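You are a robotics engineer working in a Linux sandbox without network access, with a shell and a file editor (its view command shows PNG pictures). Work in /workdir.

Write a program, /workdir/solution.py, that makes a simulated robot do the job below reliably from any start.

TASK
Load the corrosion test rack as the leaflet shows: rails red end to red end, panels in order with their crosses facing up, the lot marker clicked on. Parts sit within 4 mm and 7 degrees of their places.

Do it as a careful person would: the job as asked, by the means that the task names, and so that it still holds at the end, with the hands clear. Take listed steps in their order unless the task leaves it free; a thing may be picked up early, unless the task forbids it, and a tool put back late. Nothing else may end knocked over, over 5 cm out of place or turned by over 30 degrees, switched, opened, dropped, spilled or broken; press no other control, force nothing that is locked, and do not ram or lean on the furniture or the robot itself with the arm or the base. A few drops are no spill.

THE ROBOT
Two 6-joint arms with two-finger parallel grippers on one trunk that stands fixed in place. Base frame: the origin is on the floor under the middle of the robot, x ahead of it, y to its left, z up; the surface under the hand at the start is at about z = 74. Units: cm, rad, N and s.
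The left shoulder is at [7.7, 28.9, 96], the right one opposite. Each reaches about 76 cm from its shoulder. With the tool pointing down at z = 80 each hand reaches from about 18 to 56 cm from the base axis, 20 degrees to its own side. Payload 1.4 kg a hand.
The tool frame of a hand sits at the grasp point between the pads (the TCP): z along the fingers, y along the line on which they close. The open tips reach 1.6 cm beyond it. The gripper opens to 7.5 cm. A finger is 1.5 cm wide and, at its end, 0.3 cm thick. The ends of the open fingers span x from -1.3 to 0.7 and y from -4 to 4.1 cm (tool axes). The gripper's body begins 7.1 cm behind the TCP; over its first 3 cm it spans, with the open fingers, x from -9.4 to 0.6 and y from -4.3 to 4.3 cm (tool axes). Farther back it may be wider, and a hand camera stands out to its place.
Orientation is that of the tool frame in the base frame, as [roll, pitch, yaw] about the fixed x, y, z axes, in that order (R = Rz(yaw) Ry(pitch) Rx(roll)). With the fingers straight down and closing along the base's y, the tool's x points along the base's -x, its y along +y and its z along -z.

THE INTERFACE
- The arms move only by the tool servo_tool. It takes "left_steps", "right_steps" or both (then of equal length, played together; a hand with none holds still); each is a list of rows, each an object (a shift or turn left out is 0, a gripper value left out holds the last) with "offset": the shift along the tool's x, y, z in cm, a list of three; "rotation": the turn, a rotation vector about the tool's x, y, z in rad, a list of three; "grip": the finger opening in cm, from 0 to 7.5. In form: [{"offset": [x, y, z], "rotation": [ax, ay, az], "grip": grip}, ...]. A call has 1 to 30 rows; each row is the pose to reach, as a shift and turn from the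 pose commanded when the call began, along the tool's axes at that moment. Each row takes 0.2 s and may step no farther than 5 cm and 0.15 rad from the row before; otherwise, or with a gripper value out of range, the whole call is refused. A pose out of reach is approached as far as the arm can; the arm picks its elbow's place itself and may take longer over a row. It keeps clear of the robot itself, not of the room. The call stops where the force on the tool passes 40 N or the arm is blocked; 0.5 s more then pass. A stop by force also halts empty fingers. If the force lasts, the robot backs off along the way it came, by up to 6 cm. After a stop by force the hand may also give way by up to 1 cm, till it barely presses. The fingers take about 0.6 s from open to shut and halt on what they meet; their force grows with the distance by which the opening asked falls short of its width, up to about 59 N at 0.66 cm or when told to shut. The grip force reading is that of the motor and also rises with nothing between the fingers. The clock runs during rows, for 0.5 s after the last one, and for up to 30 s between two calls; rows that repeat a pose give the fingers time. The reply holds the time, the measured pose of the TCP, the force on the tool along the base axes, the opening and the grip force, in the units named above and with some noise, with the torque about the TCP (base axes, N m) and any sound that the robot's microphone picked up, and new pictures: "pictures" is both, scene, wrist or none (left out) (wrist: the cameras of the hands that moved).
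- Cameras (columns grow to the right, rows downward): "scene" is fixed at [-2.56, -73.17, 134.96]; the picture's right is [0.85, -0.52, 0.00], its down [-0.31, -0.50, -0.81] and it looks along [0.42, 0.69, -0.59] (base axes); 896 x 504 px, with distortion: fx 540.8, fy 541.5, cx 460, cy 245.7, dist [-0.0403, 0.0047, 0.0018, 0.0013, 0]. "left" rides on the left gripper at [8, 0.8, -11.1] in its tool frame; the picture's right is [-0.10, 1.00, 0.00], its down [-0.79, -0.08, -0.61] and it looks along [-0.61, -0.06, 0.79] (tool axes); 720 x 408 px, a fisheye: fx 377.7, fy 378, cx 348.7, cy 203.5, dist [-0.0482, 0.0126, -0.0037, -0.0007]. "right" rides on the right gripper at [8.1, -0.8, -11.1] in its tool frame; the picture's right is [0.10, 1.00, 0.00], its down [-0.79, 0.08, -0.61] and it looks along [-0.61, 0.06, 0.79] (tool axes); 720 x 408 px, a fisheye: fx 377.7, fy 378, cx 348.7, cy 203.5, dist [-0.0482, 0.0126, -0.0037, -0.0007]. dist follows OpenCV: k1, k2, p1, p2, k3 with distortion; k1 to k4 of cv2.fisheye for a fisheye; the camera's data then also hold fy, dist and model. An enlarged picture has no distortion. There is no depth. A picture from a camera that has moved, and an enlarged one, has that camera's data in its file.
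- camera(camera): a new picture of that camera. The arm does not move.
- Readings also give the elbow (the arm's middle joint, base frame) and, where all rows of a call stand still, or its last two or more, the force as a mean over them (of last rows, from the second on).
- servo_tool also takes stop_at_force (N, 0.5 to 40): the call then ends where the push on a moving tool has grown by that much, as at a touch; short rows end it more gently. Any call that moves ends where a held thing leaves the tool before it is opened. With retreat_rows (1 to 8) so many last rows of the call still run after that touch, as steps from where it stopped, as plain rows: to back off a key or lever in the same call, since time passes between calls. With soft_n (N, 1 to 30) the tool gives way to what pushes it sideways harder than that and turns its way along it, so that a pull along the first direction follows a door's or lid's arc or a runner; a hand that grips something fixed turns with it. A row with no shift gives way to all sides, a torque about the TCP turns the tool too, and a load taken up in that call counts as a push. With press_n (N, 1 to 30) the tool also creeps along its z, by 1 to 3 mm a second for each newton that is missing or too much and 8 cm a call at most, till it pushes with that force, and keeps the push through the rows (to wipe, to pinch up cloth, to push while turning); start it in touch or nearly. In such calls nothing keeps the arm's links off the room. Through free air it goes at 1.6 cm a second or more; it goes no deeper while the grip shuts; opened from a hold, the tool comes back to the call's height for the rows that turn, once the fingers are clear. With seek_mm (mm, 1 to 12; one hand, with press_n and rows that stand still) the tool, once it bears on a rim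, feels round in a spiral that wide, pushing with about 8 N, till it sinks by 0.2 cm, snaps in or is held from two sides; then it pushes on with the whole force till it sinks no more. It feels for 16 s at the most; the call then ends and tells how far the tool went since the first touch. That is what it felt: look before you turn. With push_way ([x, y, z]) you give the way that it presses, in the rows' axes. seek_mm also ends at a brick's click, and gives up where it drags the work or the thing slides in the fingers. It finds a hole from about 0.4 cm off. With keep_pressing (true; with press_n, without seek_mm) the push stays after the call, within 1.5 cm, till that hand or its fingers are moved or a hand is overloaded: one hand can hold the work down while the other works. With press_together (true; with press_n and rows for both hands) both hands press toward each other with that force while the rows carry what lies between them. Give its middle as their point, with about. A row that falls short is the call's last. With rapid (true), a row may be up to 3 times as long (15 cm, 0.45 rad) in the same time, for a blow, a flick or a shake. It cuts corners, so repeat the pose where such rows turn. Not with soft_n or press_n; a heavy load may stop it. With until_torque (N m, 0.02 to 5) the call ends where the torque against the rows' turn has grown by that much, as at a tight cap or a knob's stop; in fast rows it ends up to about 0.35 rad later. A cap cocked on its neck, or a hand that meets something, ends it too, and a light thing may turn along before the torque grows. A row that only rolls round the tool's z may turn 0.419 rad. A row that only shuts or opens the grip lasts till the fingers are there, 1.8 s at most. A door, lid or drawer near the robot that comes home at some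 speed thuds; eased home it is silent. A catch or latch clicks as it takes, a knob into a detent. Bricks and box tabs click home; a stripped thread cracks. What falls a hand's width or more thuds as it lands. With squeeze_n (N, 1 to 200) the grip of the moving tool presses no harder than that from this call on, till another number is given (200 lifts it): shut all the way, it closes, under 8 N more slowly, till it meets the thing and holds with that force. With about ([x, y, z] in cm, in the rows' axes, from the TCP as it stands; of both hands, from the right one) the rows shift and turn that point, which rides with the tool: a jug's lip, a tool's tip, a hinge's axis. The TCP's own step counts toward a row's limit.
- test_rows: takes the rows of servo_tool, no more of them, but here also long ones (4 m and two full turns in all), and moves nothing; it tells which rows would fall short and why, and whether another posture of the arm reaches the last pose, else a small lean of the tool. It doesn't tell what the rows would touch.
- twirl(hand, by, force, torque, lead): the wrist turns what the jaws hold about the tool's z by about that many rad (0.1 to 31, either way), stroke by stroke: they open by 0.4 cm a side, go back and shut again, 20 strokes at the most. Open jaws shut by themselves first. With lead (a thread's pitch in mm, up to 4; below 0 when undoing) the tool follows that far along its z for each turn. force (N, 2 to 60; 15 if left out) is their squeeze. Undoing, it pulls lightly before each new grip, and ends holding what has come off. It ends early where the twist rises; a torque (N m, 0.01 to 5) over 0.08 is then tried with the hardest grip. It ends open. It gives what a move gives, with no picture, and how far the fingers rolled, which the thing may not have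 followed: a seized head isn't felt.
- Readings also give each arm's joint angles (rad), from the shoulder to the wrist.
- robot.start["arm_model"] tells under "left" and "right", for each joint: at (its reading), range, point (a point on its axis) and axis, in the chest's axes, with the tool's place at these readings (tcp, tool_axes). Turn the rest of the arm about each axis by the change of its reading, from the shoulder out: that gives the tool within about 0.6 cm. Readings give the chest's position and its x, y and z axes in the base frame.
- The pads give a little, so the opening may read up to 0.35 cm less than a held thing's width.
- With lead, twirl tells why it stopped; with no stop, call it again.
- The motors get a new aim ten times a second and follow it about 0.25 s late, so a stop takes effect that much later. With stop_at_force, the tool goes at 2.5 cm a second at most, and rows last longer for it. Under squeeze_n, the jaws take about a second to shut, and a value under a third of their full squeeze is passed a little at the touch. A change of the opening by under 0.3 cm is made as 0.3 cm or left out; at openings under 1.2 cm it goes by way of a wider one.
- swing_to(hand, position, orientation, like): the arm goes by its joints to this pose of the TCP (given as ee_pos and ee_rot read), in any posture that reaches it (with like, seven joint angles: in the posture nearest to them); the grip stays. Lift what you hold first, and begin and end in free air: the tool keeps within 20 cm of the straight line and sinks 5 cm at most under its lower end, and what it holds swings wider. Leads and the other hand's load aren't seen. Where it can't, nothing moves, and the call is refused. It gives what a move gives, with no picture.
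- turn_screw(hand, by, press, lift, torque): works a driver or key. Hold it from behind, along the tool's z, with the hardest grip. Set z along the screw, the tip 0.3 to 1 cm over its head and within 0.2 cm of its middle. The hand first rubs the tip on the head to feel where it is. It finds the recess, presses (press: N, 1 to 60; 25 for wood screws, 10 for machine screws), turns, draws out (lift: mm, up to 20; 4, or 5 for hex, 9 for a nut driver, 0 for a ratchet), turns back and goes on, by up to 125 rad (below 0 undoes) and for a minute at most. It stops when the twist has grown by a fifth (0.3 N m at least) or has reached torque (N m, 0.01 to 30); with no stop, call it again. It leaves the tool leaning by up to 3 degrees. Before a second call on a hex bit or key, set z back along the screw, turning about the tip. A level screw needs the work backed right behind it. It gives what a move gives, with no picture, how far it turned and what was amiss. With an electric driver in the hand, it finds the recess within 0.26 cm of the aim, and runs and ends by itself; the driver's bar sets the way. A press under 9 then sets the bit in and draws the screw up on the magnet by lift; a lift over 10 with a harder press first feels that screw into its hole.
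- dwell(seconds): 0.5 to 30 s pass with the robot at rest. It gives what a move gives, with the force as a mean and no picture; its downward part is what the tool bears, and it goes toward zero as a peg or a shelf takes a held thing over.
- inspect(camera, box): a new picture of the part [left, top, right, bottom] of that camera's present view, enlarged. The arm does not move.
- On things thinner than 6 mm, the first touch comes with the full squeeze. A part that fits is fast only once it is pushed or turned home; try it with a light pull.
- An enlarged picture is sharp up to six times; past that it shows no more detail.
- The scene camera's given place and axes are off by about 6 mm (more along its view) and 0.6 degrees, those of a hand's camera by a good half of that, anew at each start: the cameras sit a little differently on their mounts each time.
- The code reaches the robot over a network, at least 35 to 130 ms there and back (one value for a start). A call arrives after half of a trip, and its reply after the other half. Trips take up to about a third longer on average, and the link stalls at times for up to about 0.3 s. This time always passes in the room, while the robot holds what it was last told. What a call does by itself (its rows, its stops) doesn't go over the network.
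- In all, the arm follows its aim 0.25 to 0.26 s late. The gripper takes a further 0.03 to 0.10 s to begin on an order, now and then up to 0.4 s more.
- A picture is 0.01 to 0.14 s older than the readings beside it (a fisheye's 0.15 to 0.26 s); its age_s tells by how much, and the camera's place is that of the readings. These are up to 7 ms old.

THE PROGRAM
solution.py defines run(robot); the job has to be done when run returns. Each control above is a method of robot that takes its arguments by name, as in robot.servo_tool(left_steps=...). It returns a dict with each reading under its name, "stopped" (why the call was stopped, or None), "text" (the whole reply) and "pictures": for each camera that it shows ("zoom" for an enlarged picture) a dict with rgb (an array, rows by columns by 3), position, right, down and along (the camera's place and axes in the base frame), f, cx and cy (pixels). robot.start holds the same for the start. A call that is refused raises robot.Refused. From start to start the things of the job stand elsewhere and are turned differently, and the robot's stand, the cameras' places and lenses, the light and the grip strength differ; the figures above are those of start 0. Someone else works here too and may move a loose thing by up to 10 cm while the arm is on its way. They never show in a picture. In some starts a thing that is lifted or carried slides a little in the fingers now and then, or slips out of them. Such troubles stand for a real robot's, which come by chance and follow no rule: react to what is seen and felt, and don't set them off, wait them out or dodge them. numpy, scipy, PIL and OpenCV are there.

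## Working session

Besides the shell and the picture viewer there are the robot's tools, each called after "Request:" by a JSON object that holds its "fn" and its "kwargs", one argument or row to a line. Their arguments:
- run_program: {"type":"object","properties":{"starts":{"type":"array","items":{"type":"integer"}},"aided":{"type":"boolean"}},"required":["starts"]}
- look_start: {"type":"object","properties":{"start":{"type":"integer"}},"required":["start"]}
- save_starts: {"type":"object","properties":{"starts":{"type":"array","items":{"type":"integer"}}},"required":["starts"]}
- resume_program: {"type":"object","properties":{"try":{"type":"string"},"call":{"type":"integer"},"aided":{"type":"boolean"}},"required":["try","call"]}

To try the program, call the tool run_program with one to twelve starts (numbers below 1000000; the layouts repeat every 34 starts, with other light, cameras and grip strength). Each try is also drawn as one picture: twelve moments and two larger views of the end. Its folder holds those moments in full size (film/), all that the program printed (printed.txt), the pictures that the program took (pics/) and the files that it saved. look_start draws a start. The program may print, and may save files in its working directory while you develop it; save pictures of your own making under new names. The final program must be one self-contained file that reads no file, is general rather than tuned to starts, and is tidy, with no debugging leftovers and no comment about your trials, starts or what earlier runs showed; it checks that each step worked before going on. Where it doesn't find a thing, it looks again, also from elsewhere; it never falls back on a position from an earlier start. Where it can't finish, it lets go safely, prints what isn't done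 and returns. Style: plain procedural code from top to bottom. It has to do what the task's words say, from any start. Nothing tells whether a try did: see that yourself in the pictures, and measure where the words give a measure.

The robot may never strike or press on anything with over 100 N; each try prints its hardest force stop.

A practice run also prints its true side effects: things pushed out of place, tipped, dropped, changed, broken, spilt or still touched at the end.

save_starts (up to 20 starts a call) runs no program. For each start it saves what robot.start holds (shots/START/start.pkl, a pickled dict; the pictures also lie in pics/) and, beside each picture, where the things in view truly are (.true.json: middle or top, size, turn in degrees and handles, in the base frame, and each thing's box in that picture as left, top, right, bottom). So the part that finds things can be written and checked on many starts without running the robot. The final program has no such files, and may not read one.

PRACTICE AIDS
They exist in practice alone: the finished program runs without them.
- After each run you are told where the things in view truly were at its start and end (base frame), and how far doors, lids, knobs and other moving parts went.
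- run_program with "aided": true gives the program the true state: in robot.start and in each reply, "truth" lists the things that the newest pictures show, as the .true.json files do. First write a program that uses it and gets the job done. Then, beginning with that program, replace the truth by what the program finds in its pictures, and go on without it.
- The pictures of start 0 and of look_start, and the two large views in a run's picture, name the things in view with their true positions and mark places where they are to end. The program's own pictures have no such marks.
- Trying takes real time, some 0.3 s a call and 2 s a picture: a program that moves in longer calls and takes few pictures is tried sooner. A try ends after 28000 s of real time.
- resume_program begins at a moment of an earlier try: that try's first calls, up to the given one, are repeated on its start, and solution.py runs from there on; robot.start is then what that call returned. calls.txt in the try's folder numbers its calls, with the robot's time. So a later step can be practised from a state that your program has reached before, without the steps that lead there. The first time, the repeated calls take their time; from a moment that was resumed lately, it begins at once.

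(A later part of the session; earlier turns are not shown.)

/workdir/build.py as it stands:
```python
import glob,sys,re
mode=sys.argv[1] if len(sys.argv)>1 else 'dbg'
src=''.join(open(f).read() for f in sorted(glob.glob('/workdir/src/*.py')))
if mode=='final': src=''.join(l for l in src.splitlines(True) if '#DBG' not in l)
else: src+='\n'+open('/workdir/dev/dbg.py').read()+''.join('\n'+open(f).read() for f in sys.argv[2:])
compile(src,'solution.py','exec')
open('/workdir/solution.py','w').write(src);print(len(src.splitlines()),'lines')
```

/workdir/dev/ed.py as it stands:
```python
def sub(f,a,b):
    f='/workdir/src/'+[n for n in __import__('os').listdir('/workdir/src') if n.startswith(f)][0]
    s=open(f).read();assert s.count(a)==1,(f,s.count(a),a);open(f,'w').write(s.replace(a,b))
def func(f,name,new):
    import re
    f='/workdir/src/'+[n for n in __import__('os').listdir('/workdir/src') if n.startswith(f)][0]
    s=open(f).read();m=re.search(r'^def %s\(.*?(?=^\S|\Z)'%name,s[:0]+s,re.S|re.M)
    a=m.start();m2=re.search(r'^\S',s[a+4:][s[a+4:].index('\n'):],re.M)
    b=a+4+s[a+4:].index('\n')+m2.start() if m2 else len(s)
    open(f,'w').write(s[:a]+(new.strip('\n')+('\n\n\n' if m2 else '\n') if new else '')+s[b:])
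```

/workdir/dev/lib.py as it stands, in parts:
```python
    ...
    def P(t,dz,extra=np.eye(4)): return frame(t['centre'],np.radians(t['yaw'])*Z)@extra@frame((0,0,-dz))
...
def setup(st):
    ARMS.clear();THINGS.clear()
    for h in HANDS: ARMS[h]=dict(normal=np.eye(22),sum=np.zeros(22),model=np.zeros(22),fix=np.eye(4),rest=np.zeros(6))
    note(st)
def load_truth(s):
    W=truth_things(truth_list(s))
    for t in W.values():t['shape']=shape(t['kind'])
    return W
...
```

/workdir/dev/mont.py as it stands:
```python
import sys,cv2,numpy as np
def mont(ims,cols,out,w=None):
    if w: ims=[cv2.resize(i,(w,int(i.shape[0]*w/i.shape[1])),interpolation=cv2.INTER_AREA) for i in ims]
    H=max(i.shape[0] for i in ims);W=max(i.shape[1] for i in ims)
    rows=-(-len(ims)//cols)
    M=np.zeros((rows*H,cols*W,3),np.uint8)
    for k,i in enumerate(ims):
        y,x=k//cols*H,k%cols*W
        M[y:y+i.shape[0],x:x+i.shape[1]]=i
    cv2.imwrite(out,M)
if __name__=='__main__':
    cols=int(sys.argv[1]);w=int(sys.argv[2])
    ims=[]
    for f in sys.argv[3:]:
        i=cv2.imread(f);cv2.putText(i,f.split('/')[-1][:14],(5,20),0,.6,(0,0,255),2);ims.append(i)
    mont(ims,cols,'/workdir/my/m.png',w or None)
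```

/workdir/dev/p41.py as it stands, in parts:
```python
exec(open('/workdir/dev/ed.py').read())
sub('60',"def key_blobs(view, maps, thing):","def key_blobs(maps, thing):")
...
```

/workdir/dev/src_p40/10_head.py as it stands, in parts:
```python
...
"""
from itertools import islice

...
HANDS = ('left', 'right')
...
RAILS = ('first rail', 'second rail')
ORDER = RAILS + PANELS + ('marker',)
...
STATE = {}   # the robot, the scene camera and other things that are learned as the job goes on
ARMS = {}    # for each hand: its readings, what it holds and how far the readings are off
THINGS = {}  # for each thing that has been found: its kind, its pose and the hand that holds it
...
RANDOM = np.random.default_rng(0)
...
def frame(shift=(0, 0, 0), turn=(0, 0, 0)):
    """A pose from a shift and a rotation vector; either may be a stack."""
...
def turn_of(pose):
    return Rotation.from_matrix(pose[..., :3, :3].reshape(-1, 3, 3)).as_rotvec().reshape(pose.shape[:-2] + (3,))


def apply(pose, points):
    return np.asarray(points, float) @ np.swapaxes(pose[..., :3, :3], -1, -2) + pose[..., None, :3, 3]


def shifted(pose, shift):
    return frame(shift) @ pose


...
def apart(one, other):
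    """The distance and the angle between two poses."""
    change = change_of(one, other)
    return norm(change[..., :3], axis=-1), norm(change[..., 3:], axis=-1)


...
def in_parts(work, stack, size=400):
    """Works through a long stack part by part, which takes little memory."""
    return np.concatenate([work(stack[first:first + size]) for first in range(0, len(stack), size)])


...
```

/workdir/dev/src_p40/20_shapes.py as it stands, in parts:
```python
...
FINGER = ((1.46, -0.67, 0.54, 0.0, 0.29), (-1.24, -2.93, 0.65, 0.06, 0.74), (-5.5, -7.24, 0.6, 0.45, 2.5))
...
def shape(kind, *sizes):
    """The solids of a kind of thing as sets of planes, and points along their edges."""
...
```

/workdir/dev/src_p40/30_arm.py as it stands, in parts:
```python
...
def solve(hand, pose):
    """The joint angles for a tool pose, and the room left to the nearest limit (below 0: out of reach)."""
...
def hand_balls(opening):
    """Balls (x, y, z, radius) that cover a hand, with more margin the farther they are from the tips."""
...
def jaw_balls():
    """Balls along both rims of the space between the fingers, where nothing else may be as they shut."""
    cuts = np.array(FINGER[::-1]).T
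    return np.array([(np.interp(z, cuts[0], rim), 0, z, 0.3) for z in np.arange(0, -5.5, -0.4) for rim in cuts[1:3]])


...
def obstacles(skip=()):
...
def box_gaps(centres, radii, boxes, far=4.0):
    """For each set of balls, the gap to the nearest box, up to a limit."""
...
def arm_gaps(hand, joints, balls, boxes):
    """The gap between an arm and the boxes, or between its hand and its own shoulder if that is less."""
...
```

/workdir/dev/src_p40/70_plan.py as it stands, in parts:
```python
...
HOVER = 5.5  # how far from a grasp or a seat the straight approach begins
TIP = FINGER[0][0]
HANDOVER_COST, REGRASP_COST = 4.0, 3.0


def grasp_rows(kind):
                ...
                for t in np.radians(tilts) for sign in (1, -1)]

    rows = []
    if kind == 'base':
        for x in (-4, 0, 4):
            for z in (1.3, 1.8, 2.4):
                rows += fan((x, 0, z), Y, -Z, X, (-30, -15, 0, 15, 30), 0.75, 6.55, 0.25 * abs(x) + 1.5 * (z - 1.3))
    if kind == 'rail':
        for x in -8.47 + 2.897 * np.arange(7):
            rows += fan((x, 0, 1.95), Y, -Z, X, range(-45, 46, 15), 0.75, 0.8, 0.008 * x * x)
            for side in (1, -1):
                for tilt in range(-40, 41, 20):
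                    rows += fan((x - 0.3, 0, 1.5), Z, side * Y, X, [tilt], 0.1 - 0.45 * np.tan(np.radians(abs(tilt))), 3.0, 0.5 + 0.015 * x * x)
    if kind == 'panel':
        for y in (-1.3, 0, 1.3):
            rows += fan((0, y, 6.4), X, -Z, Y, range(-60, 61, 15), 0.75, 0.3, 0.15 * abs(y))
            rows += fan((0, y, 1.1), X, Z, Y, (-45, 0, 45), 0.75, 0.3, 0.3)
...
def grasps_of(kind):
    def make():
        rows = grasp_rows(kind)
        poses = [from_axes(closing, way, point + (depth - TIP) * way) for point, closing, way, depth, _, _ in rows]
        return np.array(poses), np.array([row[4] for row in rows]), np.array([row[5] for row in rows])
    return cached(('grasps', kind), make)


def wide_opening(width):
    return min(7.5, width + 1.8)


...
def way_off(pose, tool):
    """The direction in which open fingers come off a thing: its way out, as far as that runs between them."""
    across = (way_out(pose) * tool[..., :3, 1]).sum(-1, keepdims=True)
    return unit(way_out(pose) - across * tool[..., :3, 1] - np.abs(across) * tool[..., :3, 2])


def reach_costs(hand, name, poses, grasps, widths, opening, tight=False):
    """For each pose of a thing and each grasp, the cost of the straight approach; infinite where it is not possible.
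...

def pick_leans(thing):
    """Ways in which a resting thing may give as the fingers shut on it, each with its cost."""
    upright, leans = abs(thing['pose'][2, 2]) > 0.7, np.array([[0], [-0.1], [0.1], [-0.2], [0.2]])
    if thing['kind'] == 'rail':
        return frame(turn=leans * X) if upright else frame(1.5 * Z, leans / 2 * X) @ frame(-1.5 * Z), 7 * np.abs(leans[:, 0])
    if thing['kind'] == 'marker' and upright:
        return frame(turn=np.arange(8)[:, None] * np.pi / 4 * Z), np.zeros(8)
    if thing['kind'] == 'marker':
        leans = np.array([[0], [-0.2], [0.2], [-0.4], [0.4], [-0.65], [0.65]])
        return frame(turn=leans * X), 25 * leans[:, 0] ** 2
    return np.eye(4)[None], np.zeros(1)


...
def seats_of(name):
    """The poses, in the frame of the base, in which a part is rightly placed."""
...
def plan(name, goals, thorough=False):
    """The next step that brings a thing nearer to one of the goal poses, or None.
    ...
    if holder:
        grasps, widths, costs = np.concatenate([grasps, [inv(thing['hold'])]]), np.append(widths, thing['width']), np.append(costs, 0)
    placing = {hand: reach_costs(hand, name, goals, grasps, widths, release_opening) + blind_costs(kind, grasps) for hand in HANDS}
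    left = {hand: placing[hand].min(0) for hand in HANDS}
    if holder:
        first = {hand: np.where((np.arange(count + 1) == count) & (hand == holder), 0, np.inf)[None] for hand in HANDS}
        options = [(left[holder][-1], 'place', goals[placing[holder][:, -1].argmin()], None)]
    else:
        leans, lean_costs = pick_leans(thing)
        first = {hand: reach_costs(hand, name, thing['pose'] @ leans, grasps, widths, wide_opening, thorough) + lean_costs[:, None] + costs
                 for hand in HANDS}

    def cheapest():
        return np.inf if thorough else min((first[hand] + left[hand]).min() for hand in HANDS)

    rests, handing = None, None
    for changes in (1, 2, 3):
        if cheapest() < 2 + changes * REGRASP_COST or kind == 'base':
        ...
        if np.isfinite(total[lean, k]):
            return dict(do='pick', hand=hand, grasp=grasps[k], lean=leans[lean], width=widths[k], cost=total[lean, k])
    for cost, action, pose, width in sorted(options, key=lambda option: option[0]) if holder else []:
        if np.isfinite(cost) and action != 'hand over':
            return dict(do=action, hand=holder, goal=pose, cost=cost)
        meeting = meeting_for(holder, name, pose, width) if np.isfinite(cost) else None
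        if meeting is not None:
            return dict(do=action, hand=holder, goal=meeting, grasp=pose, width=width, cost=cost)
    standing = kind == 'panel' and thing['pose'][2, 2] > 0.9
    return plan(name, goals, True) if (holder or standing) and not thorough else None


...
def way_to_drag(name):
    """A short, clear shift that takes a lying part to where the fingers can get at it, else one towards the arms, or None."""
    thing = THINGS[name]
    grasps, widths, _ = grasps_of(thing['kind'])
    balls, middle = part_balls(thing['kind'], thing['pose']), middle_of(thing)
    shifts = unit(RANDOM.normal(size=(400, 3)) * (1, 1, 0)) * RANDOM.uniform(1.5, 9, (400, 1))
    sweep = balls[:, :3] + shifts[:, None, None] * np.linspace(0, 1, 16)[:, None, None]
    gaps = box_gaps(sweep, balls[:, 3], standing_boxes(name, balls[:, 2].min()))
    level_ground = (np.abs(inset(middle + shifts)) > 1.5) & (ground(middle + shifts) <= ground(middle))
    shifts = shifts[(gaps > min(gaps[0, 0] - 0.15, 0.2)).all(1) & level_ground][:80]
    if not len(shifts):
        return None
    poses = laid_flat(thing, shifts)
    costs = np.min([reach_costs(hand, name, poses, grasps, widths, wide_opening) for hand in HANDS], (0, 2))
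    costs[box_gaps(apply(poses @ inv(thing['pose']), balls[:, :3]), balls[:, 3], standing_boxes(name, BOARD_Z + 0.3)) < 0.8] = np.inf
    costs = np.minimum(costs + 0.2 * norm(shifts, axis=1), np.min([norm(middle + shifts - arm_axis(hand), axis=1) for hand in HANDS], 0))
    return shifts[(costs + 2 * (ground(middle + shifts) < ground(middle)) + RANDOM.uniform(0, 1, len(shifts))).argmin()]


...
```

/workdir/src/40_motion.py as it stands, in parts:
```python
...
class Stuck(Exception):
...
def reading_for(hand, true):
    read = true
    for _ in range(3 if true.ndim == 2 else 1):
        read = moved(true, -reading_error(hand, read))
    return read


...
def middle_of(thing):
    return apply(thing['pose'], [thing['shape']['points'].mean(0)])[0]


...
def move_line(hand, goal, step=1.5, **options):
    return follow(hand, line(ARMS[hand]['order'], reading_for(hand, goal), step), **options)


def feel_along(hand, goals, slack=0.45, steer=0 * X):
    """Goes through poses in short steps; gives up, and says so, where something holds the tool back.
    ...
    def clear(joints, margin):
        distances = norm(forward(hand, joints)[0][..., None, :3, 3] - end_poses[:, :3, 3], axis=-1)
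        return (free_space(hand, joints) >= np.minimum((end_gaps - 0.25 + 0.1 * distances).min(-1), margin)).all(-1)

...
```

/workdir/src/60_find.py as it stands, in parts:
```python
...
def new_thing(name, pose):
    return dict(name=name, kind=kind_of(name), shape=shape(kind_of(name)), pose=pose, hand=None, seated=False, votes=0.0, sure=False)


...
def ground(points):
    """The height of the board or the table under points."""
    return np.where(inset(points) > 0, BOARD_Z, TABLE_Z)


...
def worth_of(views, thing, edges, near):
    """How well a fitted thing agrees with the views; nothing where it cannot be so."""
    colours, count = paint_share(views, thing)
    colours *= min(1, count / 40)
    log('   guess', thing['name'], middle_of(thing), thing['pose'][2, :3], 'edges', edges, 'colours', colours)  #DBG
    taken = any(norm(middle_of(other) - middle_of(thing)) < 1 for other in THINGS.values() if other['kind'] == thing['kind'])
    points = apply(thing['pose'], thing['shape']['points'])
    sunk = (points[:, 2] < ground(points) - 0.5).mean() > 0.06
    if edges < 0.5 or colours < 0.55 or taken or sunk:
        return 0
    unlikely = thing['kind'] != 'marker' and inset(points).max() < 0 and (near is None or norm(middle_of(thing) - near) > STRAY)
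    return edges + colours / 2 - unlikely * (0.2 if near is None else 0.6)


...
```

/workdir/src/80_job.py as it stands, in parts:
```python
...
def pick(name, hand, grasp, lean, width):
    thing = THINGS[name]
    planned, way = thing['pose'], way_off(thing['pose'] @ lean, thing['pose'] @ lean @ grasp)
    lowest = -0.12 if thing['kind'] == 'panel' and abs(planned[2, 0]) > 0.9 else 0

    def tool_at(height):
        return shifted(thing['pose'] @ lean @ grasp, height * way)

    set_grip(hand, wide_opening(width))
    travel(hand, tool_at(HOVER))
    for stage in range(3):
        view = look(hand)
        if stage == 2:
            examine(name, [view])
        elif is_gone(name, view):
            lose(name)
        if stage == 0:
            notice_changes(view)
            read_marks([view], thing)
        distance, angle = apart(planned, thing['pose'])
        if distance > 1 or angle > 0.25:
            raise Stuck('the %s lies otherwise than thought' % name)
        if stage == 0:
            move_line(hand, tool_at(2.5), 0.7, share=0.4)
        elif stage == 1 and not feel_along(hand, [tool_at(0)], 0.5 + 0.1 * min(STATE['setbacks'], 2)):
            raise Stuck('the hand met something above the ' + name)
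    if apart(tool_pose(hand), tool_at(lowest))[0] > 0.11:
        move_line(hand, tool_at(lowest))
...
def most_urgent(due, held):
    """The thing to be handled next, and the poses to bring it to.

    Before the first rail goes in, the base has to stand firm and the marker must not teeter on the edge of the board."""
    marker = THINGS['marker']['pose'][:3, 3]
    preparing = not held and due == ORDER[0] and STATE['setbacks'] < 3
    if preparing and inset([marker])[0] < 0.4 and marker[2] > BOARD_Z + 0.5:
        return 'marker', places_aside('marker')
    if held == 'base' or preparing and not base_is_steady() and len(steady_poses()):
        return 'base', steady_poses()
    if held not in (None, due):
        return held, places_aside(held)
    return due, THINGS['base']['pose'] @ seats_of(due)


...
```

```bash
cd /workdir && cat dev/lib.py | head -60; ./sm 049 351:22 351:23 ; grep -n "snap 2[2-4]" runs/049_start351/log.txt | cut -c1-60; awk '$1+0>134 && $1+0<152' runs/049_start351/log.txt | sed 's/ cpu.*//' | tr -s ' ' | grep -v guess | cut -c1-150
```

```text
import glob,json,pickle,sys,time,re
sys.path.insert(0,'/workdir/dev')
from mont import mont
for f in sorted(glob.glob('/workdir/src/*.py')): exec(compile(open(f).read(),f,'exec'))
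np.set_printoptions(precision=2,suppress=True,linewidth=170)
def truth_list(s):
    T={}
    for c in ['scene','right','left']:
        for t in json.load(open(f'/workdir/shots/{s}/pics/000_{c}.true.json'))['things']: T[(t['name'],tuple(t['centre']))]=t
    return list(T.values())
def truth_things(L):
    W={};rails=list(RAILS)
    def P(t,dz,extra=np.eye(4)): return frame(t['centre'],np.radians(t['yaw'])*Z)@extra@frame((0,0,-dz))
    for t in L:
        n=t['name']
        if 'rack base' in n: W['base']=('base',P(t,2.2,frame(turn=-np.radians(t['tilt'])*X)))
        elif 'rail' in n: W[rails.pop(0)]=('rail',P(t,1.5,frame(turn=np.radians(t['tilt'])*X)))
        elif 'test panel' in n: W[n.split()[0]]=('panel',P(t,3.7))
        elif 'marker' in n: W['marker']=('marker',P(t,0,frame(turn=-np.radians(t['tilt'])*X)@frame(turn=Z*np.pi/2)))
        elif 'leaflet' in n: W['leaflet']=('leaflet',frame((*t['centre'][:2],74),np.radians(t['yaw']+90)*Z)@frame((-9.65,0,0)))
    if all(p in W for p in PANELS):
        A=np.array([complex(*h) for h in PANEL_HOLDERS]);B=np.array([complex(*W[p][1][:2,3]) for p in PANELS])
        r=((B-B.mean())*np.conj(A-A.mean())).sum();r/=abs(r);c=B.mean()-r*A.mean()
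        W['board']=('board',frame((c.real,c.imag,BOARD_Z),np.angle(r)*Z))
        if 'leaflet' not in W: W['leaflet']=('leaflet',W['board'][1]@frame((21,0,-1.2)))
    return {n:dict(kind=k,pose=p,hand=None) for n,(k,p) in W.items()}
def log(*a,**k): pass
STATE['last seen']=[]
def setup(st):
    ARMS.clear();THINGS.clear()
    for h in HANDS: ARMS[h]=dict(normal=np.eye(22),sum=np.zeros(22),model=np.zeros(22),fix=np.eye(4),rest=np.zeros(6))
    note(st)
def load_truth(s):
    W=truth_things(truth_list(s))
    for t in W.values():t['shape']=shape(t['kind'])
    return W
def draw(v,movers=None,col=(0,255,0),scale=1):
    im=cv2.resize(v['rgb'][:,:,::-1],None,fx=scale,fy=scale,interpolation=cv2.INTER_CUBIC);p=visible_edges(v,movers or list(THINGS.values()))[0]
    for u in (project(v,p)+.5)*scale-.5: cv2.circle(im,(int(u[0]*16+.5),int(u[1]*16+.5)),14,col,-1,cv2.LINE_AA,4)
    return im
def loadpic(f):
    p=json.load(open(f[:-4]+'.json'));p['rgb']=cv2.imread(f)[:,:,::-1].copy();return p
218: 134.6  snap 22 look left cpu 63.69 wall 244.98
232: 149.0  snap 23 look right cpu 66.91 wall 262.08
241: 161.7  snap 24 look right cpu 67.61 wall 275.18
 134.6 servo left 12 F [ 1.6 -1.8 -1.4] op 7.51 lag [ 0.05 0.05 0.03 -0.01 0.34 0.28]
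 134.6 locate left 0.71 [ 0.03 0.14 -0.16 -0.28 -0.13 0.27]
 134.6 snap 22 look left
 134.6 match base edges 0.24 0.26 1398.0 colours 0.83 213 [-0.31 -0.21 -0.01 -0.01 -0.02 0.27]
 134.6 STEP base pick right 2.02 6.55 [ 0.5 0. -0.87 -4.35 0. 1.91]
 143.1 servo left 23 F [-2.2 -2.4 -1.9] op 7.51 lag [ 0.07 0.19 -0.03 0.16 0.2 -0.22]
 144.1 grip right 7.5 op 7.51 F [ 0.5 -0.8 0.2]
 149.0 servo right 20 F [0.2 0.1 1.5] op 7.51 lag [ 0.15 -0.11 0.08 0.21 -0.01 -0.39]
 149.0 locate right 0.58 [-0.28 0.19 0.08 -0.27 0.16 -0.3 ]
 149.0 locate right 0.56 [-0.29 0.28 0.05 -0.55 0.13 -0.46]
 149.0 locate right 0.88 [-0.12 -0.01 -0.1 -0.22 0.08 -0.11]
 149.0 snap 23 look right
 149.0 match base edges 0.4 0.52 333.0 colours 0.97 60 [ 0.01 -1.04 -0.18 -4.66 1.23 -4.42]
 149.0 SETBACK the base lies otherwise than thought
```

View /workdir/my/m.png

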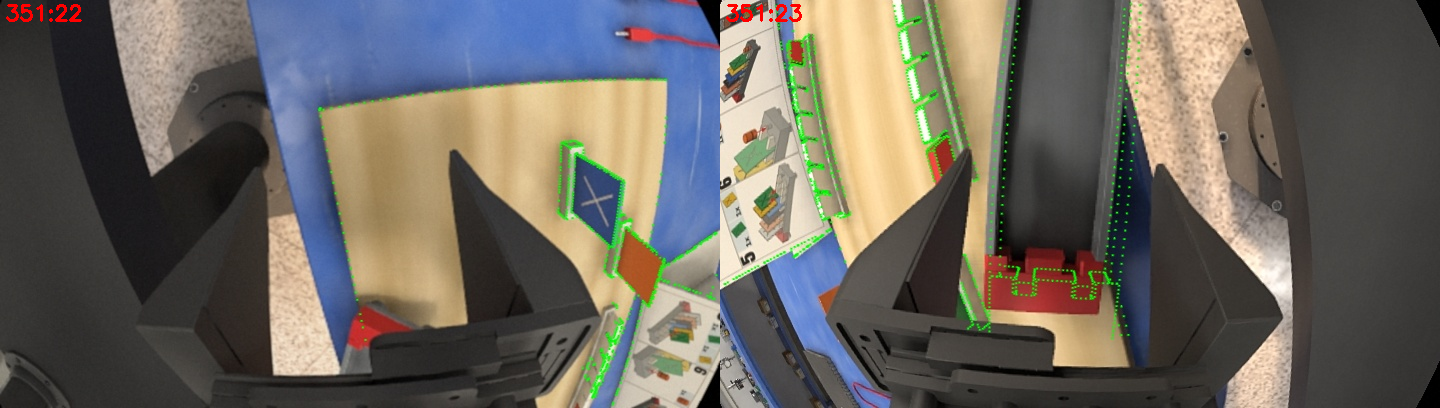

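```bash
cd /workdir && cat > dev/p42.py <<'E'
exec(open('/workdir/dev/ed.py').read())
sub('80',"""        if stage == 0:
            move_line(hand, tool_at(2.5), 0.7, share=0.4)
        elif stage == 1 and not feel_along(hand, [tool_at(0)], 0.5 + 0.1 * min(STATE['setbacks'], 2)):
""","""        for height in stops[stage]:
            move_line(hand, tool_at(height), 0.7, share=0.4)
        if stage == 1 and not feel_along(hand, [tool_at(0)], 0.5 + 0.1 * min(STATE['setbacks'], 2), tool_at(0)[:3, 1] * snug):
""")
sub('80',"""    lowest = -0.12 if thing['kind'] == 'panel' and abs(planned[2, 0]) > 0.9 else 0
""","""    lowest = -0.12 if thing['kind'] == 'panel' and abs(planned[2, 0]) > 0.9 else 0
    snug = name == 'base'  # it leaves the open fingers little room, so they are lined up before they pass its rim
    stops = ((4.7, 4.3), (3.9, 3.6), ()) if snug else ((2.5,), (), ())
""")
sub('80',"""    preparing = not held and due == ORDER[0] and STATE['setbacks'] < 3
""","""    preparing = not held and due == ORDER[0] and (STATE['setbacks'] < 3 or THINGS['base']['pose'][2, 2] < 0.99)
""")
sub('60',"""    sunk = (points[:, 2] < ground(points) - 0.5).mean() > 0.06
""","""    sunk = (points[:, 2] < ground(points) - 0.5).mean() > 0.06 and thing['kind'] != 'base'  # the base may hang over an edge
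""")
func('70','pick_leans','''
def pick_leans(thing, grasps, thorough):
    """Ways in which a resting thing may give as the fingers shut on it, and what each costs with each grasp."""
    upright, leans = abs(thing['pose'][2, 2]) > 0.7, np.array([[0], [-0.1], [0.1], [-0.2], [0.2]])
    if thing['kind'] == 'rail' and thorough and not upright:  # it may also slide and swivel about the point that is gripped
        x, swivel, roll, slide = np.array(list(product(TEETH - 0.3, np.linspace(-0.3, 0.3, 7), (0, -0.06, 0.06), (0, -0.5, 0.5)))).T[..., None]
        leans = frame(x * X + (1.5 + slide) * Z, swivel * Y + roll * X) @ frame(-x * X - 1.5 * Z)
        gripped = apply(grasps, [(0, 0, TIP)])[:, 0, 0]
        return leans, np.where(np.abs(gripped - x) < 1, 40 * swivel ** 2 + 10 * np.abs(roll) + np.abs(slide), np.inf)
    if thing['kind'] == 'rail':
        return frame(turn=leans * X) if upright else frame(1.5 * Z, leans / 2 * X) @ frame(-1.5 * Z), 7 * np.abs(leans)
    if thing['kind'] == 'marker' and upright:
        return frame(turn=np.arange(8)[:, None] * np.pi / 4 * Z), 0
    if thing['kind'] == 'marker':
        leans = np.array([[0], [-0.2], [0.2], [-0.4], [0.4], [-0.65], [0.65]])
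        return frame(turn=leans * X), 25 * leans ** 2
    return np.eye(4)[None], 0
''')
sub('70',"""        leans, lean_costs = pick_leans(thing)
""","""        leans, lean_costs = pick_leans(thing, grasps, thorough)
""")
sub('70',"wide_opening, thorough) + lean_costs[:, None] + costs","wide_opening, thorough) + lean_costs + costs")
sub('70',"for x in -8.47 + 2.897 * np.arange(7):","for x in TEETH:")
sub('70',"TIP = FINGER[0][0]\n","TIP = FINGER[0][0]\nTEETH = -8.47 + 2.897 * np.arange(7)  # along a rail, between its slots\n")
sub('10',"from itertools import islice","from itertools import islice, product")
sub('70',"""    standing = kind == 'panel' and thing['pose'][2, 2] > 0.9
    return plan(name, goals, True) if (holder or standing) and not thorough else None""","""    hopeful = holder or kind == 'rail' or kind == 'panel' and thing['pose'][2, 2] > 0.9
    return plan(name, goals, True) if hopeful and not thorough else None""")
E
python3 dev/p42.py && cat > dev/t30.py <<'E'
exec(open('/workdir/dev/lib.py').read())
def load(f):
    d=pickle.load(open(f,'rb'));ARMS.clear();ARMS.update(d['arms']);THINGS.clear()
    for n,t in d['things'].items():THINGS[n]=dict(t,shape=shape(t['kind']))
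    STATE.update(d['state']);STATE['last seen']=[];STATE['setbacks']=1
if __name__=='__main__':
  d=np.array([[26.24,-13.48,76.68]])
  for n in (11,16,21,26,31):
    for m in range(n,n+4):
        load('runs/049_start355/s%03d.pkl'%m)
        if 'first rail' in THINGS:break
    th=THINGS['first rail'];t0=time.time()
    p=plan('first rail',THINGS['base']['pose']@seats_of('first rail'))
    print(m,middle_of(th),th['pose'][:3,0],th['pose'][:3,1],p and (p['hand'],round(p['cost'],1),p['grasp'][:3,2],p['grasp'][:3,3],turn_of(p['lean']),p['lean'][:3,3]),'%.1fs'%(time.time()-t0))
E
python3 dev/t30.py
```

```text
11 [ 63.01 -22.61  74.95] [0. 1. 0.] [ 0.41 -0.    0.91] None 10.5s
16 [ 62.58 -23.    75.03] [ 0.  1. -0.] [ 0.49 -0.    0.87] None 2.8s
21 [ 62.56 -23.08  75.02] [0. 1. 0.] [ 0.49 -0.    0.87] None 3.0s
26 [ 61.74 -23.24  75.39] [-0.  1.  0.] [ 0.85 -0.    0.52] None 2.3s
32 [ 63.83 -23.24  74.43] [ 0.02  1.   -0.  ] [-0.  0.  1.] None 3.1s
```

```bash
cd /workdir && cat > dev/t31.py <<'E'
exec(open('/workdir/dev/t30.py').read().split("if __name__")[0])
load('runs/049_start355/s032.pkl')
th=THINGS['first rail'];G,W,C=grasps_of('rail');L,LC=pick_leans(th,G,True)
print(THINGS['board']['pose'][:3,3],THINGS['leaflet']['pose'][:3,3])
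tools=(th['pose']@L)[:,None]@G
ok=np.isfinite(LC)&(W==3)&(tools[...,2,2]<0)
T=tools[ok];idx=np.argwhere(ok)
path=shifted(T[:,None],way_off((th['pose']@L)[idx[:,0]],T)[:,None]*np.array([[0],[2.5],[HOVER]]))
j,room=solve('right',reading_for('right',path));room=room.min(1);j=solve('right',path)[0]
g=room>0;print(len(T),g.sum())
balls=hand_balls(4.8)
B=obstacles(['first rail'])
gaps=np.array([arm_gaps('right',j[g],balls,[b]).min(-1) for b in B]).T
for k in np.argsort(LC[ok][g]-3*np.minimum(gaps.min(1),0)*10)[:14]:
    a,b=idx[g][k];print(round(LC[a,b],1),turn_of(L[a]),G[b][:3,2],G[b][:3,3],'room',round(room[g][k],3),'gap',round(gaps[k].min(),2),B[gaps[k].argmin()][1])
E
python3 dev/t31.py
```

```text
[ 45.29 -22.57  75.2 ] [ 67.38 -17.12  74.03]
4410 273
4.1 [ 0.  -0.3  0. ] [ 0.64 -0.77  0.  ] [7.5  1.33 1.5 ] room 0.078 gap -0.16 [16. 35.  1.]
4.1 [ 0.  -0.3  0. ] [ 0.64 -0.77  0.  ] [4.6  1.33 1.5 ] room 0.086 gap -0.17 [16. 35.  1.]
4.1 [ 0.  -0.3  0. ] [ 0.64 -0.77  0.  ] [1.7  1.33 1.5 ] room 0.077 gap -0.19 [16. 35.  1.]
2.7 [-0.06 -0.2   0.  ] [ 0.64 -0.77  0.  ] [7.5  1.33 1.5 ] room 0.122 gap -0.25 [16. 35.  1.]
2.7 [-0.06 -0.2   0.  ] [ 0.64 -0.77  0.  ] [4.6  1.33 1.5 ] room 0.128 gap -0.31 [16. 35.  1.]
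4.1 [ 0.  -0.3  0. ] [ 0.64 -0.77  0.  ] [-1.2   1.33  1.5 ] room 0.051 gap -0.28 [16. 35.  1.]
2.7 [-0.06 -0.2   0.  ] [ 0.64 -0.77  0.  ] [-1.2   1.33  1.5 ] room 0.089 gap -0.33 [16. 35.  1.]
2.7 [-0.06 -0.2   0.  ] [ 0.64 -0.77  0.  ] [1.7  1.33 1.5 ] room 0.117 gap -0.33 [16. 35.  1.]
4.7 [-0.06 -0.3   0.  ] [ 0.64 -0.77  0.  ] [7.5  1.33 1.5 ] room 0.251 gap -0.29 [16. 35.  1.]
4.7 [-0.06 -0.3   0.  ] [ 0.64 -0.77  0.  ] [-1.2   1.33  1.5 ] room 0.23 gap -0.34 [16. 35.  1.]
4.7 [-0.06 -0.3   0.  ] [ 0.64 -0.77  0.  ] [1.7  1.33 1.5 ] room 0.254 gap -0.34 [16. 35.  1.]
4.7 [-0.06 -0.3   0.  ] [ 0.64 -0.77  0.  ] [4.6  1.33 1.5 ] room 0.261 gap -0.34 [16. 35.  1.]
4.7 [-0.06 -0.3   0.  ] [ 0.64 -0.77  0.  ] [-4.09  1.33  1.5 ] room 0.188 gap -0.35 [16. 35.  1.]
4.7 [-0.06 -0.3   0.  ] [ 0.64 -0.77  0.  ] [-6.99  1.33  1.5 ] room 0.13 gap -0.45 [ 5.2 21.5 15.8]
```

```bash
cd /workdir && cat > dev/t32.py <<'E'
exec(open('/workdir/dev/t30.py').read().split("if __name__")[0])
last=None
for f in sorted(glob.glob('runs/049_start355/s0[3-6]*.pkl')):
    load(f)
    if 'first rail' not in THINGS:continue
    th=THINGS['first rail']
    if last is not None and apart(last,th['pose'])[0]<0.2:continue
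    last=th['pose'];t0=time.time()
    p=plan('first rail',THINGS['base']['pose']@seats_of('first rail'))
    print(f[-8:],middle_of(th),th['pose'][:3,0],p and (p['hand'],round(p['cost'],1),p['grasp'][:3,2],p['grasp'][:3,3],turn_of(p['lean'])),'%.1fs'%(time.time()-t0))
load('runs/049_start355/s032.pkl');th=THINGS['first rail'];P=th['pose'];G,W,C=grasps_of('rail');L,LC=pick_leans(th,G,True)
for dy in (-6,0,6,12):
  row=[]
  for dx in (0,0.4,0.8,1.2,1.6,2.0,2.5):
    c=reach_costs('right','first rail',shifted(P,(dx,dy,0))@L,G[W==3],W[W==3],wide_opening,True)+LC[:,W==3]
    row.append(c.min())
  print(dy,np.array(row))
E
python3 dev/t32.py
```

```text
s032.pkl [ 63.83 -23.24  74.43] [ 0.02  1.   -0.  ] None 9.0s
s037.pkl [ 64.39 -21.4   74.47] [0.07 1.   0.  ] ('right', np.float64(13.8), array([ 0.64, -0.77,  0.  ]), array([4.6 , 1.33, 1.5 ]), array([-0.06, -0.2 ,  0.  ])) 2.6s
s042.pkl [ 64.96 -22.79  74.47] [0.12 0.99 0.  ] ('right', np.float64(13.1), array([ 0.64, -0.77,  0.  ]), array([4.6 , 1.33, 1.5 ]), array([-0.06, -0.1 ,  0.  ])) 2.8s
s047.pkl [ 65.24 -24.11  74.5 ] [0.11 0.99 0.  ] None 2.6s
s052.pkl [ 65.03 -26.42  74.5 ] [0.11 0.99 0.  ] None 2.7s
-6 [inf inf inf inf inf inf inf]
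0 [ inf 5.35 5.32 4.79 5.27 6.24  inf]
6 [ inf 5.47 5.28 4.76 4.96 5.23 5.73]
12 [ inf  inf 5.26 4.82 4.82 5.12 5.62]
```

```bash
cd /workdir && cat > dev/p43.py <<'E'
exec(open('/workdir/dev/ed.py').read())
sub('70',"np.pi / 4 * Z), 0\n","np.pi / 4 * Z), np.zeros((8, 1))\n")
sub('70',"return np.eye(4)[None], 0\n","return np.eye(4)[None], np.zeros((1, 1))\n")
sub('70',"""    costs = np.min([reach_costs(hand, name, poses, grasps, widths, wide_opening) for hand in HANDS], (0, 2))
""","""    leans, lean_costs = pick_leans(dict(thing, pose=poses[0]), grasps, True)
    lean, k = RANDOM.permutation(np.argwhere(np.isfinite(lean_costs + widths)))[:1200].T
    costs = np.min([in_parts(lambda part: reach_costs(hand, name, part, leans[lean] @ grasps[k], widths[k], wide_opening), poses, 16)
                    + (lean_costs + 0 * widths)[lean, k] for hand in HANDS], (0, 2))
""")
E
python3 dev/p43.py && cat > dev/t33.py <<'E'
exec(open('/workdir/dev/t30.py').read().split("if __name__")[0])
import resource
for m in (11,16,26,32,47,52):
    load('runs/049_start355/s%03d.pkl'%m)
    th=THINGS['first rail'];t0=time.time()
    print(m,middle_of(th),[way_to_drag('first rail') for _ in range(3)],'%.1fs'%((time.time()-t0)/3),resource.getrusage(0).ru_maxrss//1000)
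E
python3 dev/t33.py; python3 dev/t10.py 0 3 11 15 24 29 2>&1 | tail -6
```

```text
11 [ 63.01 -22.61  74.95] [array([ 0.02, -5.92,  0.  ]), array([-0.15, -8.6 ,  0.  ]), array([-0.15, -3.37, -0.  ])] 0.5s 135
16 [ 62.58 -23.    75.03] [array([ 0.51, -6.1 , -0.  ]), array([ 0.22, -6.57,  0.  ]), array([ 0.5 , -2.01,  0.  ])] 0.4s 136
26 [ 61.74 -23.24  75.39] [array([ 1.28, -5.58, -0.  ]), array([ 1.09, -6.4 ,  0.  ]), array([ 1.19, -6.03, -0.  ])] 0.4s 136
32 [ 63.83 -23.24  74.43] [array([-0.13,  2.75, -0.  ]), array([-0.23, -2.07, -0.  ]), array([-0.21, -2.9 , -0.  ])] 0.2s 136
47 [ 65.24 -24.11  74.5 ] [array([-1.13,  3.96, -0.  ]), array([-0.68,  3.25, -0.  ]), array([-1.21, -1.48,  0.  ])] 0.3s 136
52 [ 65.03 -26.42  74.5 ] [array([-1.11, -1.44, -0.  ]), array([-0.2 ,  8.55,  0.  ]), array([-0.26,  7.62,  0.  ])] 0.4s 136
0 Rf0 Rt90>f45 Rf30 Rf45 Rf30 Lf15 Rf15 Lf30 R54 10s
3 Rf15~5 Rf0~11 Rf0 Lf60 Re30_Re0 Rf60 Rf15 Rf30 R54 6s
11 R0base2.6 Lf15 Rf0 Rf30 Lf15 Rf15 Lf15 Rf0 Lf15 R62 1s
15 Rf0 Rf15~5 Rf30 Rf45 Rf30 Lf45 Rf15 Re15 R38 1s
24 R0base2.3 Rf0 Lf15~11 Re70 Lf30>e90_Rf30 !!! Re45 Rf60 Rf30 R46~22 4s
29 Rf0 Rt90~5>f30 Rf30 Lf0 Rf30 Lf15 Rf15 Lf30 R46 3s
```

```bash
cd /workdir && python3 - <<'E'
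exec(open('/workdir/dev/ed.py').read())
sub('70',"""    costs = np.min([in_parts(lambda part: reach_costs(hand, name, part, leans[lean] @ grasps[k], widths[k], wide_opening), poses, 16)
                    + (lean_costs + 0 * widths)[lean, k] for hand in HANDS], (0, 2))
""","""    grasps, widths, extra = leans[lean] @ grasps[k], widths[k], (lean_costs + 0 * widths)[lean, k]
    costs = np.min([in_parts(lambda part: reach_costs(hand, name, part, grasps, widths, wide_opening, name in RAILS), poses, 16) + extra
                    for hand in HANDS], (0, 2))
""")
sub('70',"[:1200].T","[:3000].T")
E
python3 dev/t33.py; sed 's#/workdir/src/#/workdir/dev/src_p40/#' dev/lib.py > /tmp/lib40.py; sed 's#/workdir/dev/lib.py#/tmp/lib40.py#' dev/t10.py > /tmp/t10o.py; python3 /tmp/t10o.py 24 1010 1044; python3 dev/t10.py 1010 1044
```

```text
11 [ 63.01 -22.61  74.95] [array([ 0.02, -5.92,  0.  ]), array([-0.15, -8.6 ,  0.  ]), array([-0.15, -3.37, -0.  ])] 1.0s 184
16 [ 62.58 -23.    75.03] [array([ 0.51, -6.1 , -0.  ]), array([ 0.22, -6.57,  0.  ]), array([ 0.5 , -2.01,  0.  ])] 1.0s 185
26 [ 61.74 -23.24  75.39] [array([ 1.28, -5.58, -0.  ]), array([ 1.09, -6.4 ,  0.  ]), array([ 1.19, -6.03, -0.  ])] 1.0s 185
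32 [ 63.83 -23.24  74.43] [array([-0.13,  2.75, -0.  ]), array([-0.23, -2.07, -0.  ]), array([-0.21, -2.9 , -0.  ])] 0.4s 185
47 [ 65.24 -24.11  74.5 ] [array([-1.13,  3.96, -0.  ]), array([-0.68,  3.25, -0.  ]), array([-0.68,  3.45,  0.  ])] 0.8s 185
52 [ 65.03 -26.42  74.5 ] [array([-1.01,  6.18,  0.  ]), array([-0.2 ,  8.55,  0.  ]), array([-0.26,  7.62,  0.  ])] 0.8s 185
24 R0base2.5 Rf15~5 Lf15~11 Re70 Lf30>e90_Rf30 !!! Re45 Rf60 Rf30 R38~11 8s
1010 R0base2.0 Rf0 Lf15~11 Re70 Lf30>e90_Rf30 !!! Re45 Rf60 Rf30 R46 3s
1044 R0base2.2 Rf15~5 Lf15~11 Re70 Lf30>e90_Rf30 !!! Re45 Rf60 Rf30 RE90~11_R46 5s
1010 R0base2.5 Rf15~5 Lf15~11 Re70 Lf30>e90_Rf30 !!! Re45 Rf60 Re15 R38~11 8s
1044 R0base2.0 Rf0 Lf15~11 Re70 Lf30>e90_Rf30 !!! Re45 Rf60 Rf30 R46 3s
```

```bash
cd /workdir && python3 - <<'E'
exec(open('/workdir/dev/ed.py').read())
s=open('src/70_plan.py').read()
a=s.index("    leans, lean_costs = pick_leans(dict(thing, pose=poses[0])");b=s.index("    costs[box_gaps(apply(poses @ inv(thing['pose'])")
open('src/70_plan.py','w').write(s[:a]+"    costs = np.min([reach_costs(hand, name, poses, grasps, widths, wide_opening) for hand in HANDS], (0, 2))\n"+s[b:])
sub('70',"np.pi / 4 * Z), np.zeros((8, 1))\n","np.pi / 4 * Z), 0\n")
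sub('70',"return np.eye(4)[None], np.zeros((1, 1))\n","return np.eye(4)[None], 0\n")
E
diff dev/src_p40/70_plan.py src/70_plan.py | grep -c '^[<>]'; for r in runs/*_start262 runs/*_start296 runs/*_start330; do echo $r; grep -h "STEP black\|SETBACK\|closing black\|THING black" $r/log.txt | tr -s ' ' | cut -c1-120 | head -9; done
cat > dev/t34.py <<'E'
exec(open('/workdir/dev/lib.py').read())
st=pickle.load(open(f'shots/24/start.pkl','rb'));setup(st);STATE['setbacks']=0
for n,t in load_truth(24).items():THINGS[n]=new_thing(n,t['pose'])
for n in ('zinc','copper')+RAILS:del THINGS[n]
for n in THINGS:print(n,middle_of(THINGS[n]),turn_of(THINGS[n]['pose'])*57.3)
G,W,C=grasps_of('panel');P=THINGS['black']['pose']
for hand in HANDS:
  tools=P@G;path=shifted(tools[:,None],way_off(P,tools)[:,None]*np.array([[0],[2.5],[HOVER]]))
  j,room=solve(hand,path);room=room.min(1);B=obstacles(['black'])
  for k in np.argsort(-room)[:40]:
    if room[k]<-0.08 or tools[k,2,2]>0:continue
    balls=np.vstack([hand_balls(wide_opening(W[k]))]+([jaw_balls()] if W[k]>4 else []))
    g=np.array([arm_gaps(hand,j[k],balls,[b]).min() for b in B])
    print(hand,k,W[k],G[k][:3,2],G[k][:3,1],G[k][:3,3],'room %.3f gap %.2f'%(room[k],g.min()),B[g.argmin()][1])
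E
python3 dev/t34.py
```

```text
28
runs/043_start262
 18.1 THING black [74.67 -7.57 78.95] [ -0. -0. -135.49] True [ 4. 0. -1.71 0. ]
 355.2 SETBACK the left hand was stopped on its way
 362.2 SETBACK the copper has turned in the fingers
 373.6 SETBACK the copper is not where it was
 378.8 SETBACK the left hand was stopped on its way
 391.9 SETBACK the right hand was stopped on its way
 410.1 SETBACK the right hand was stopped on its way
 649.2 STEP black pick right 4.26 5.0 [-0.91 -0. -0.41 1.06 0. 7.32]
 664.0 SETBACK the hand met something above the black
runs/043_start296
 19.0 THING black [74.88 -8.42 78.95] [ -0. -0. -135.46] True [ 4. 0. -2. 0.]
 473.7 STEP black pick right 4.4 5.0 [-0.91 -0. -0.41 1.06 0. 7.32]
 491.9 closing black [ 0.39 0.12 -0.02 -0.06 0.67 0.01]
 496.6 STEP black place right 1.63 None 
 874.0 THING black [ 45.62 -11.48 81.61] [ 26.22 -10.83 133.02] True [ 8. 0. -3. 0.]
runs/044_start330
 18.8 THING black [75.75 -7.76 78.95] [ -0. -0. -135.43] True [ 6. 0. -1.23 0. ]
 523.6 STEP black pick right 8.71 5.0 [-0.91 0.1 -0.41 0.92 -0.1 7.26]
 541.5 closing black [ 0.02 -0.04 0.04 -0.06 0.11 -0.1 ]
 546.6 STEP black place right 1.7 None 
 966.8 THING black [45.56 -9.65 81.61] [ 26.21 -10.84 132.99] True [ 8. 0. -2.22 0. ]
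base [ 41.54 -10.02  77.3 ] [  0.     0.   139.01]
black [75.   -8.2  78.95] [  -0.     -0.   -135.01]
blue [37.7  19.6  78.95] [  -0.     -0.   -135.01]
yellow [ 65.1  -18.    78.95] [ 0.  0. 45.]
green [38.3   9.   78.95] [  -0.     -0.   -135.01]
marker [ 72.3 -24.3  76.1] [-124.2     6.51  124.2 ]
board [56.14 -0.14 75.6 ] [ 0.    0.   44.71]
leaflet [75.55 19.07 80.99] [ 0.    0.   44.71]
right 167 5.0 [-1. -0. -0.] [-0. -1. -0.] [1.41 0.   6.4 ] room 0.302 gap -4.00 [200 200  50]
right 165 5.0 [-1.  0.  0.] [-0. -1. -0.] [1.41 0.   3.75] room 0.241 gap -6.65 [200 200  50]
right 179 5.0 [-1.  0.  0.] [-0. -1. -0.] [1.41 0.   1.1 ] room 0.166 gap -9.30 [200 200  50]
right 169 5.0 [-0.94 -0.   -0.34] [-0. -1. -0.] [1.53 0.   6.96] room 0.128 gap -0.97 [0.15 2.5  3.75]
right 197 5.0 [-0.92  0.1  -0.37] [-0.11 -0.99 -0.  ] [ 0.93 -0.1   7.23] room 0.121 gap -1.52 [0.15 2.5  3.75]
right 199 5.0 [-0.91  0.1  -0.41] [-0.11 -0.99 -0.  ] [ 0.92 -0.1   7.26] room 0.067 gap -1.42 [0.15 2.5  3.75]
right 191 5.0 [-0.93 -0.   -0.36] [-0. -1. -0.] [1.08 0.   7.27] room 0.065 gap -1.35 [0.15 2.5  3.75]
right 193 5.0 [-0.92 -0.   -0.38] [-0. -1. -0.] [1.07 0.   7.29] room 0.026 gap -1.26 [0.15 2.5  3.75]
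right 195 5.0 [-0.91 -0.   -0.41] [-0. -1. -0.] [1.06 0.   7.32] room -0.014 gap -1.19 [0.15 2.5  3.75]
```

```bash
cd /workdir && python3 build.py dbg
```

```text
2490 lines
```

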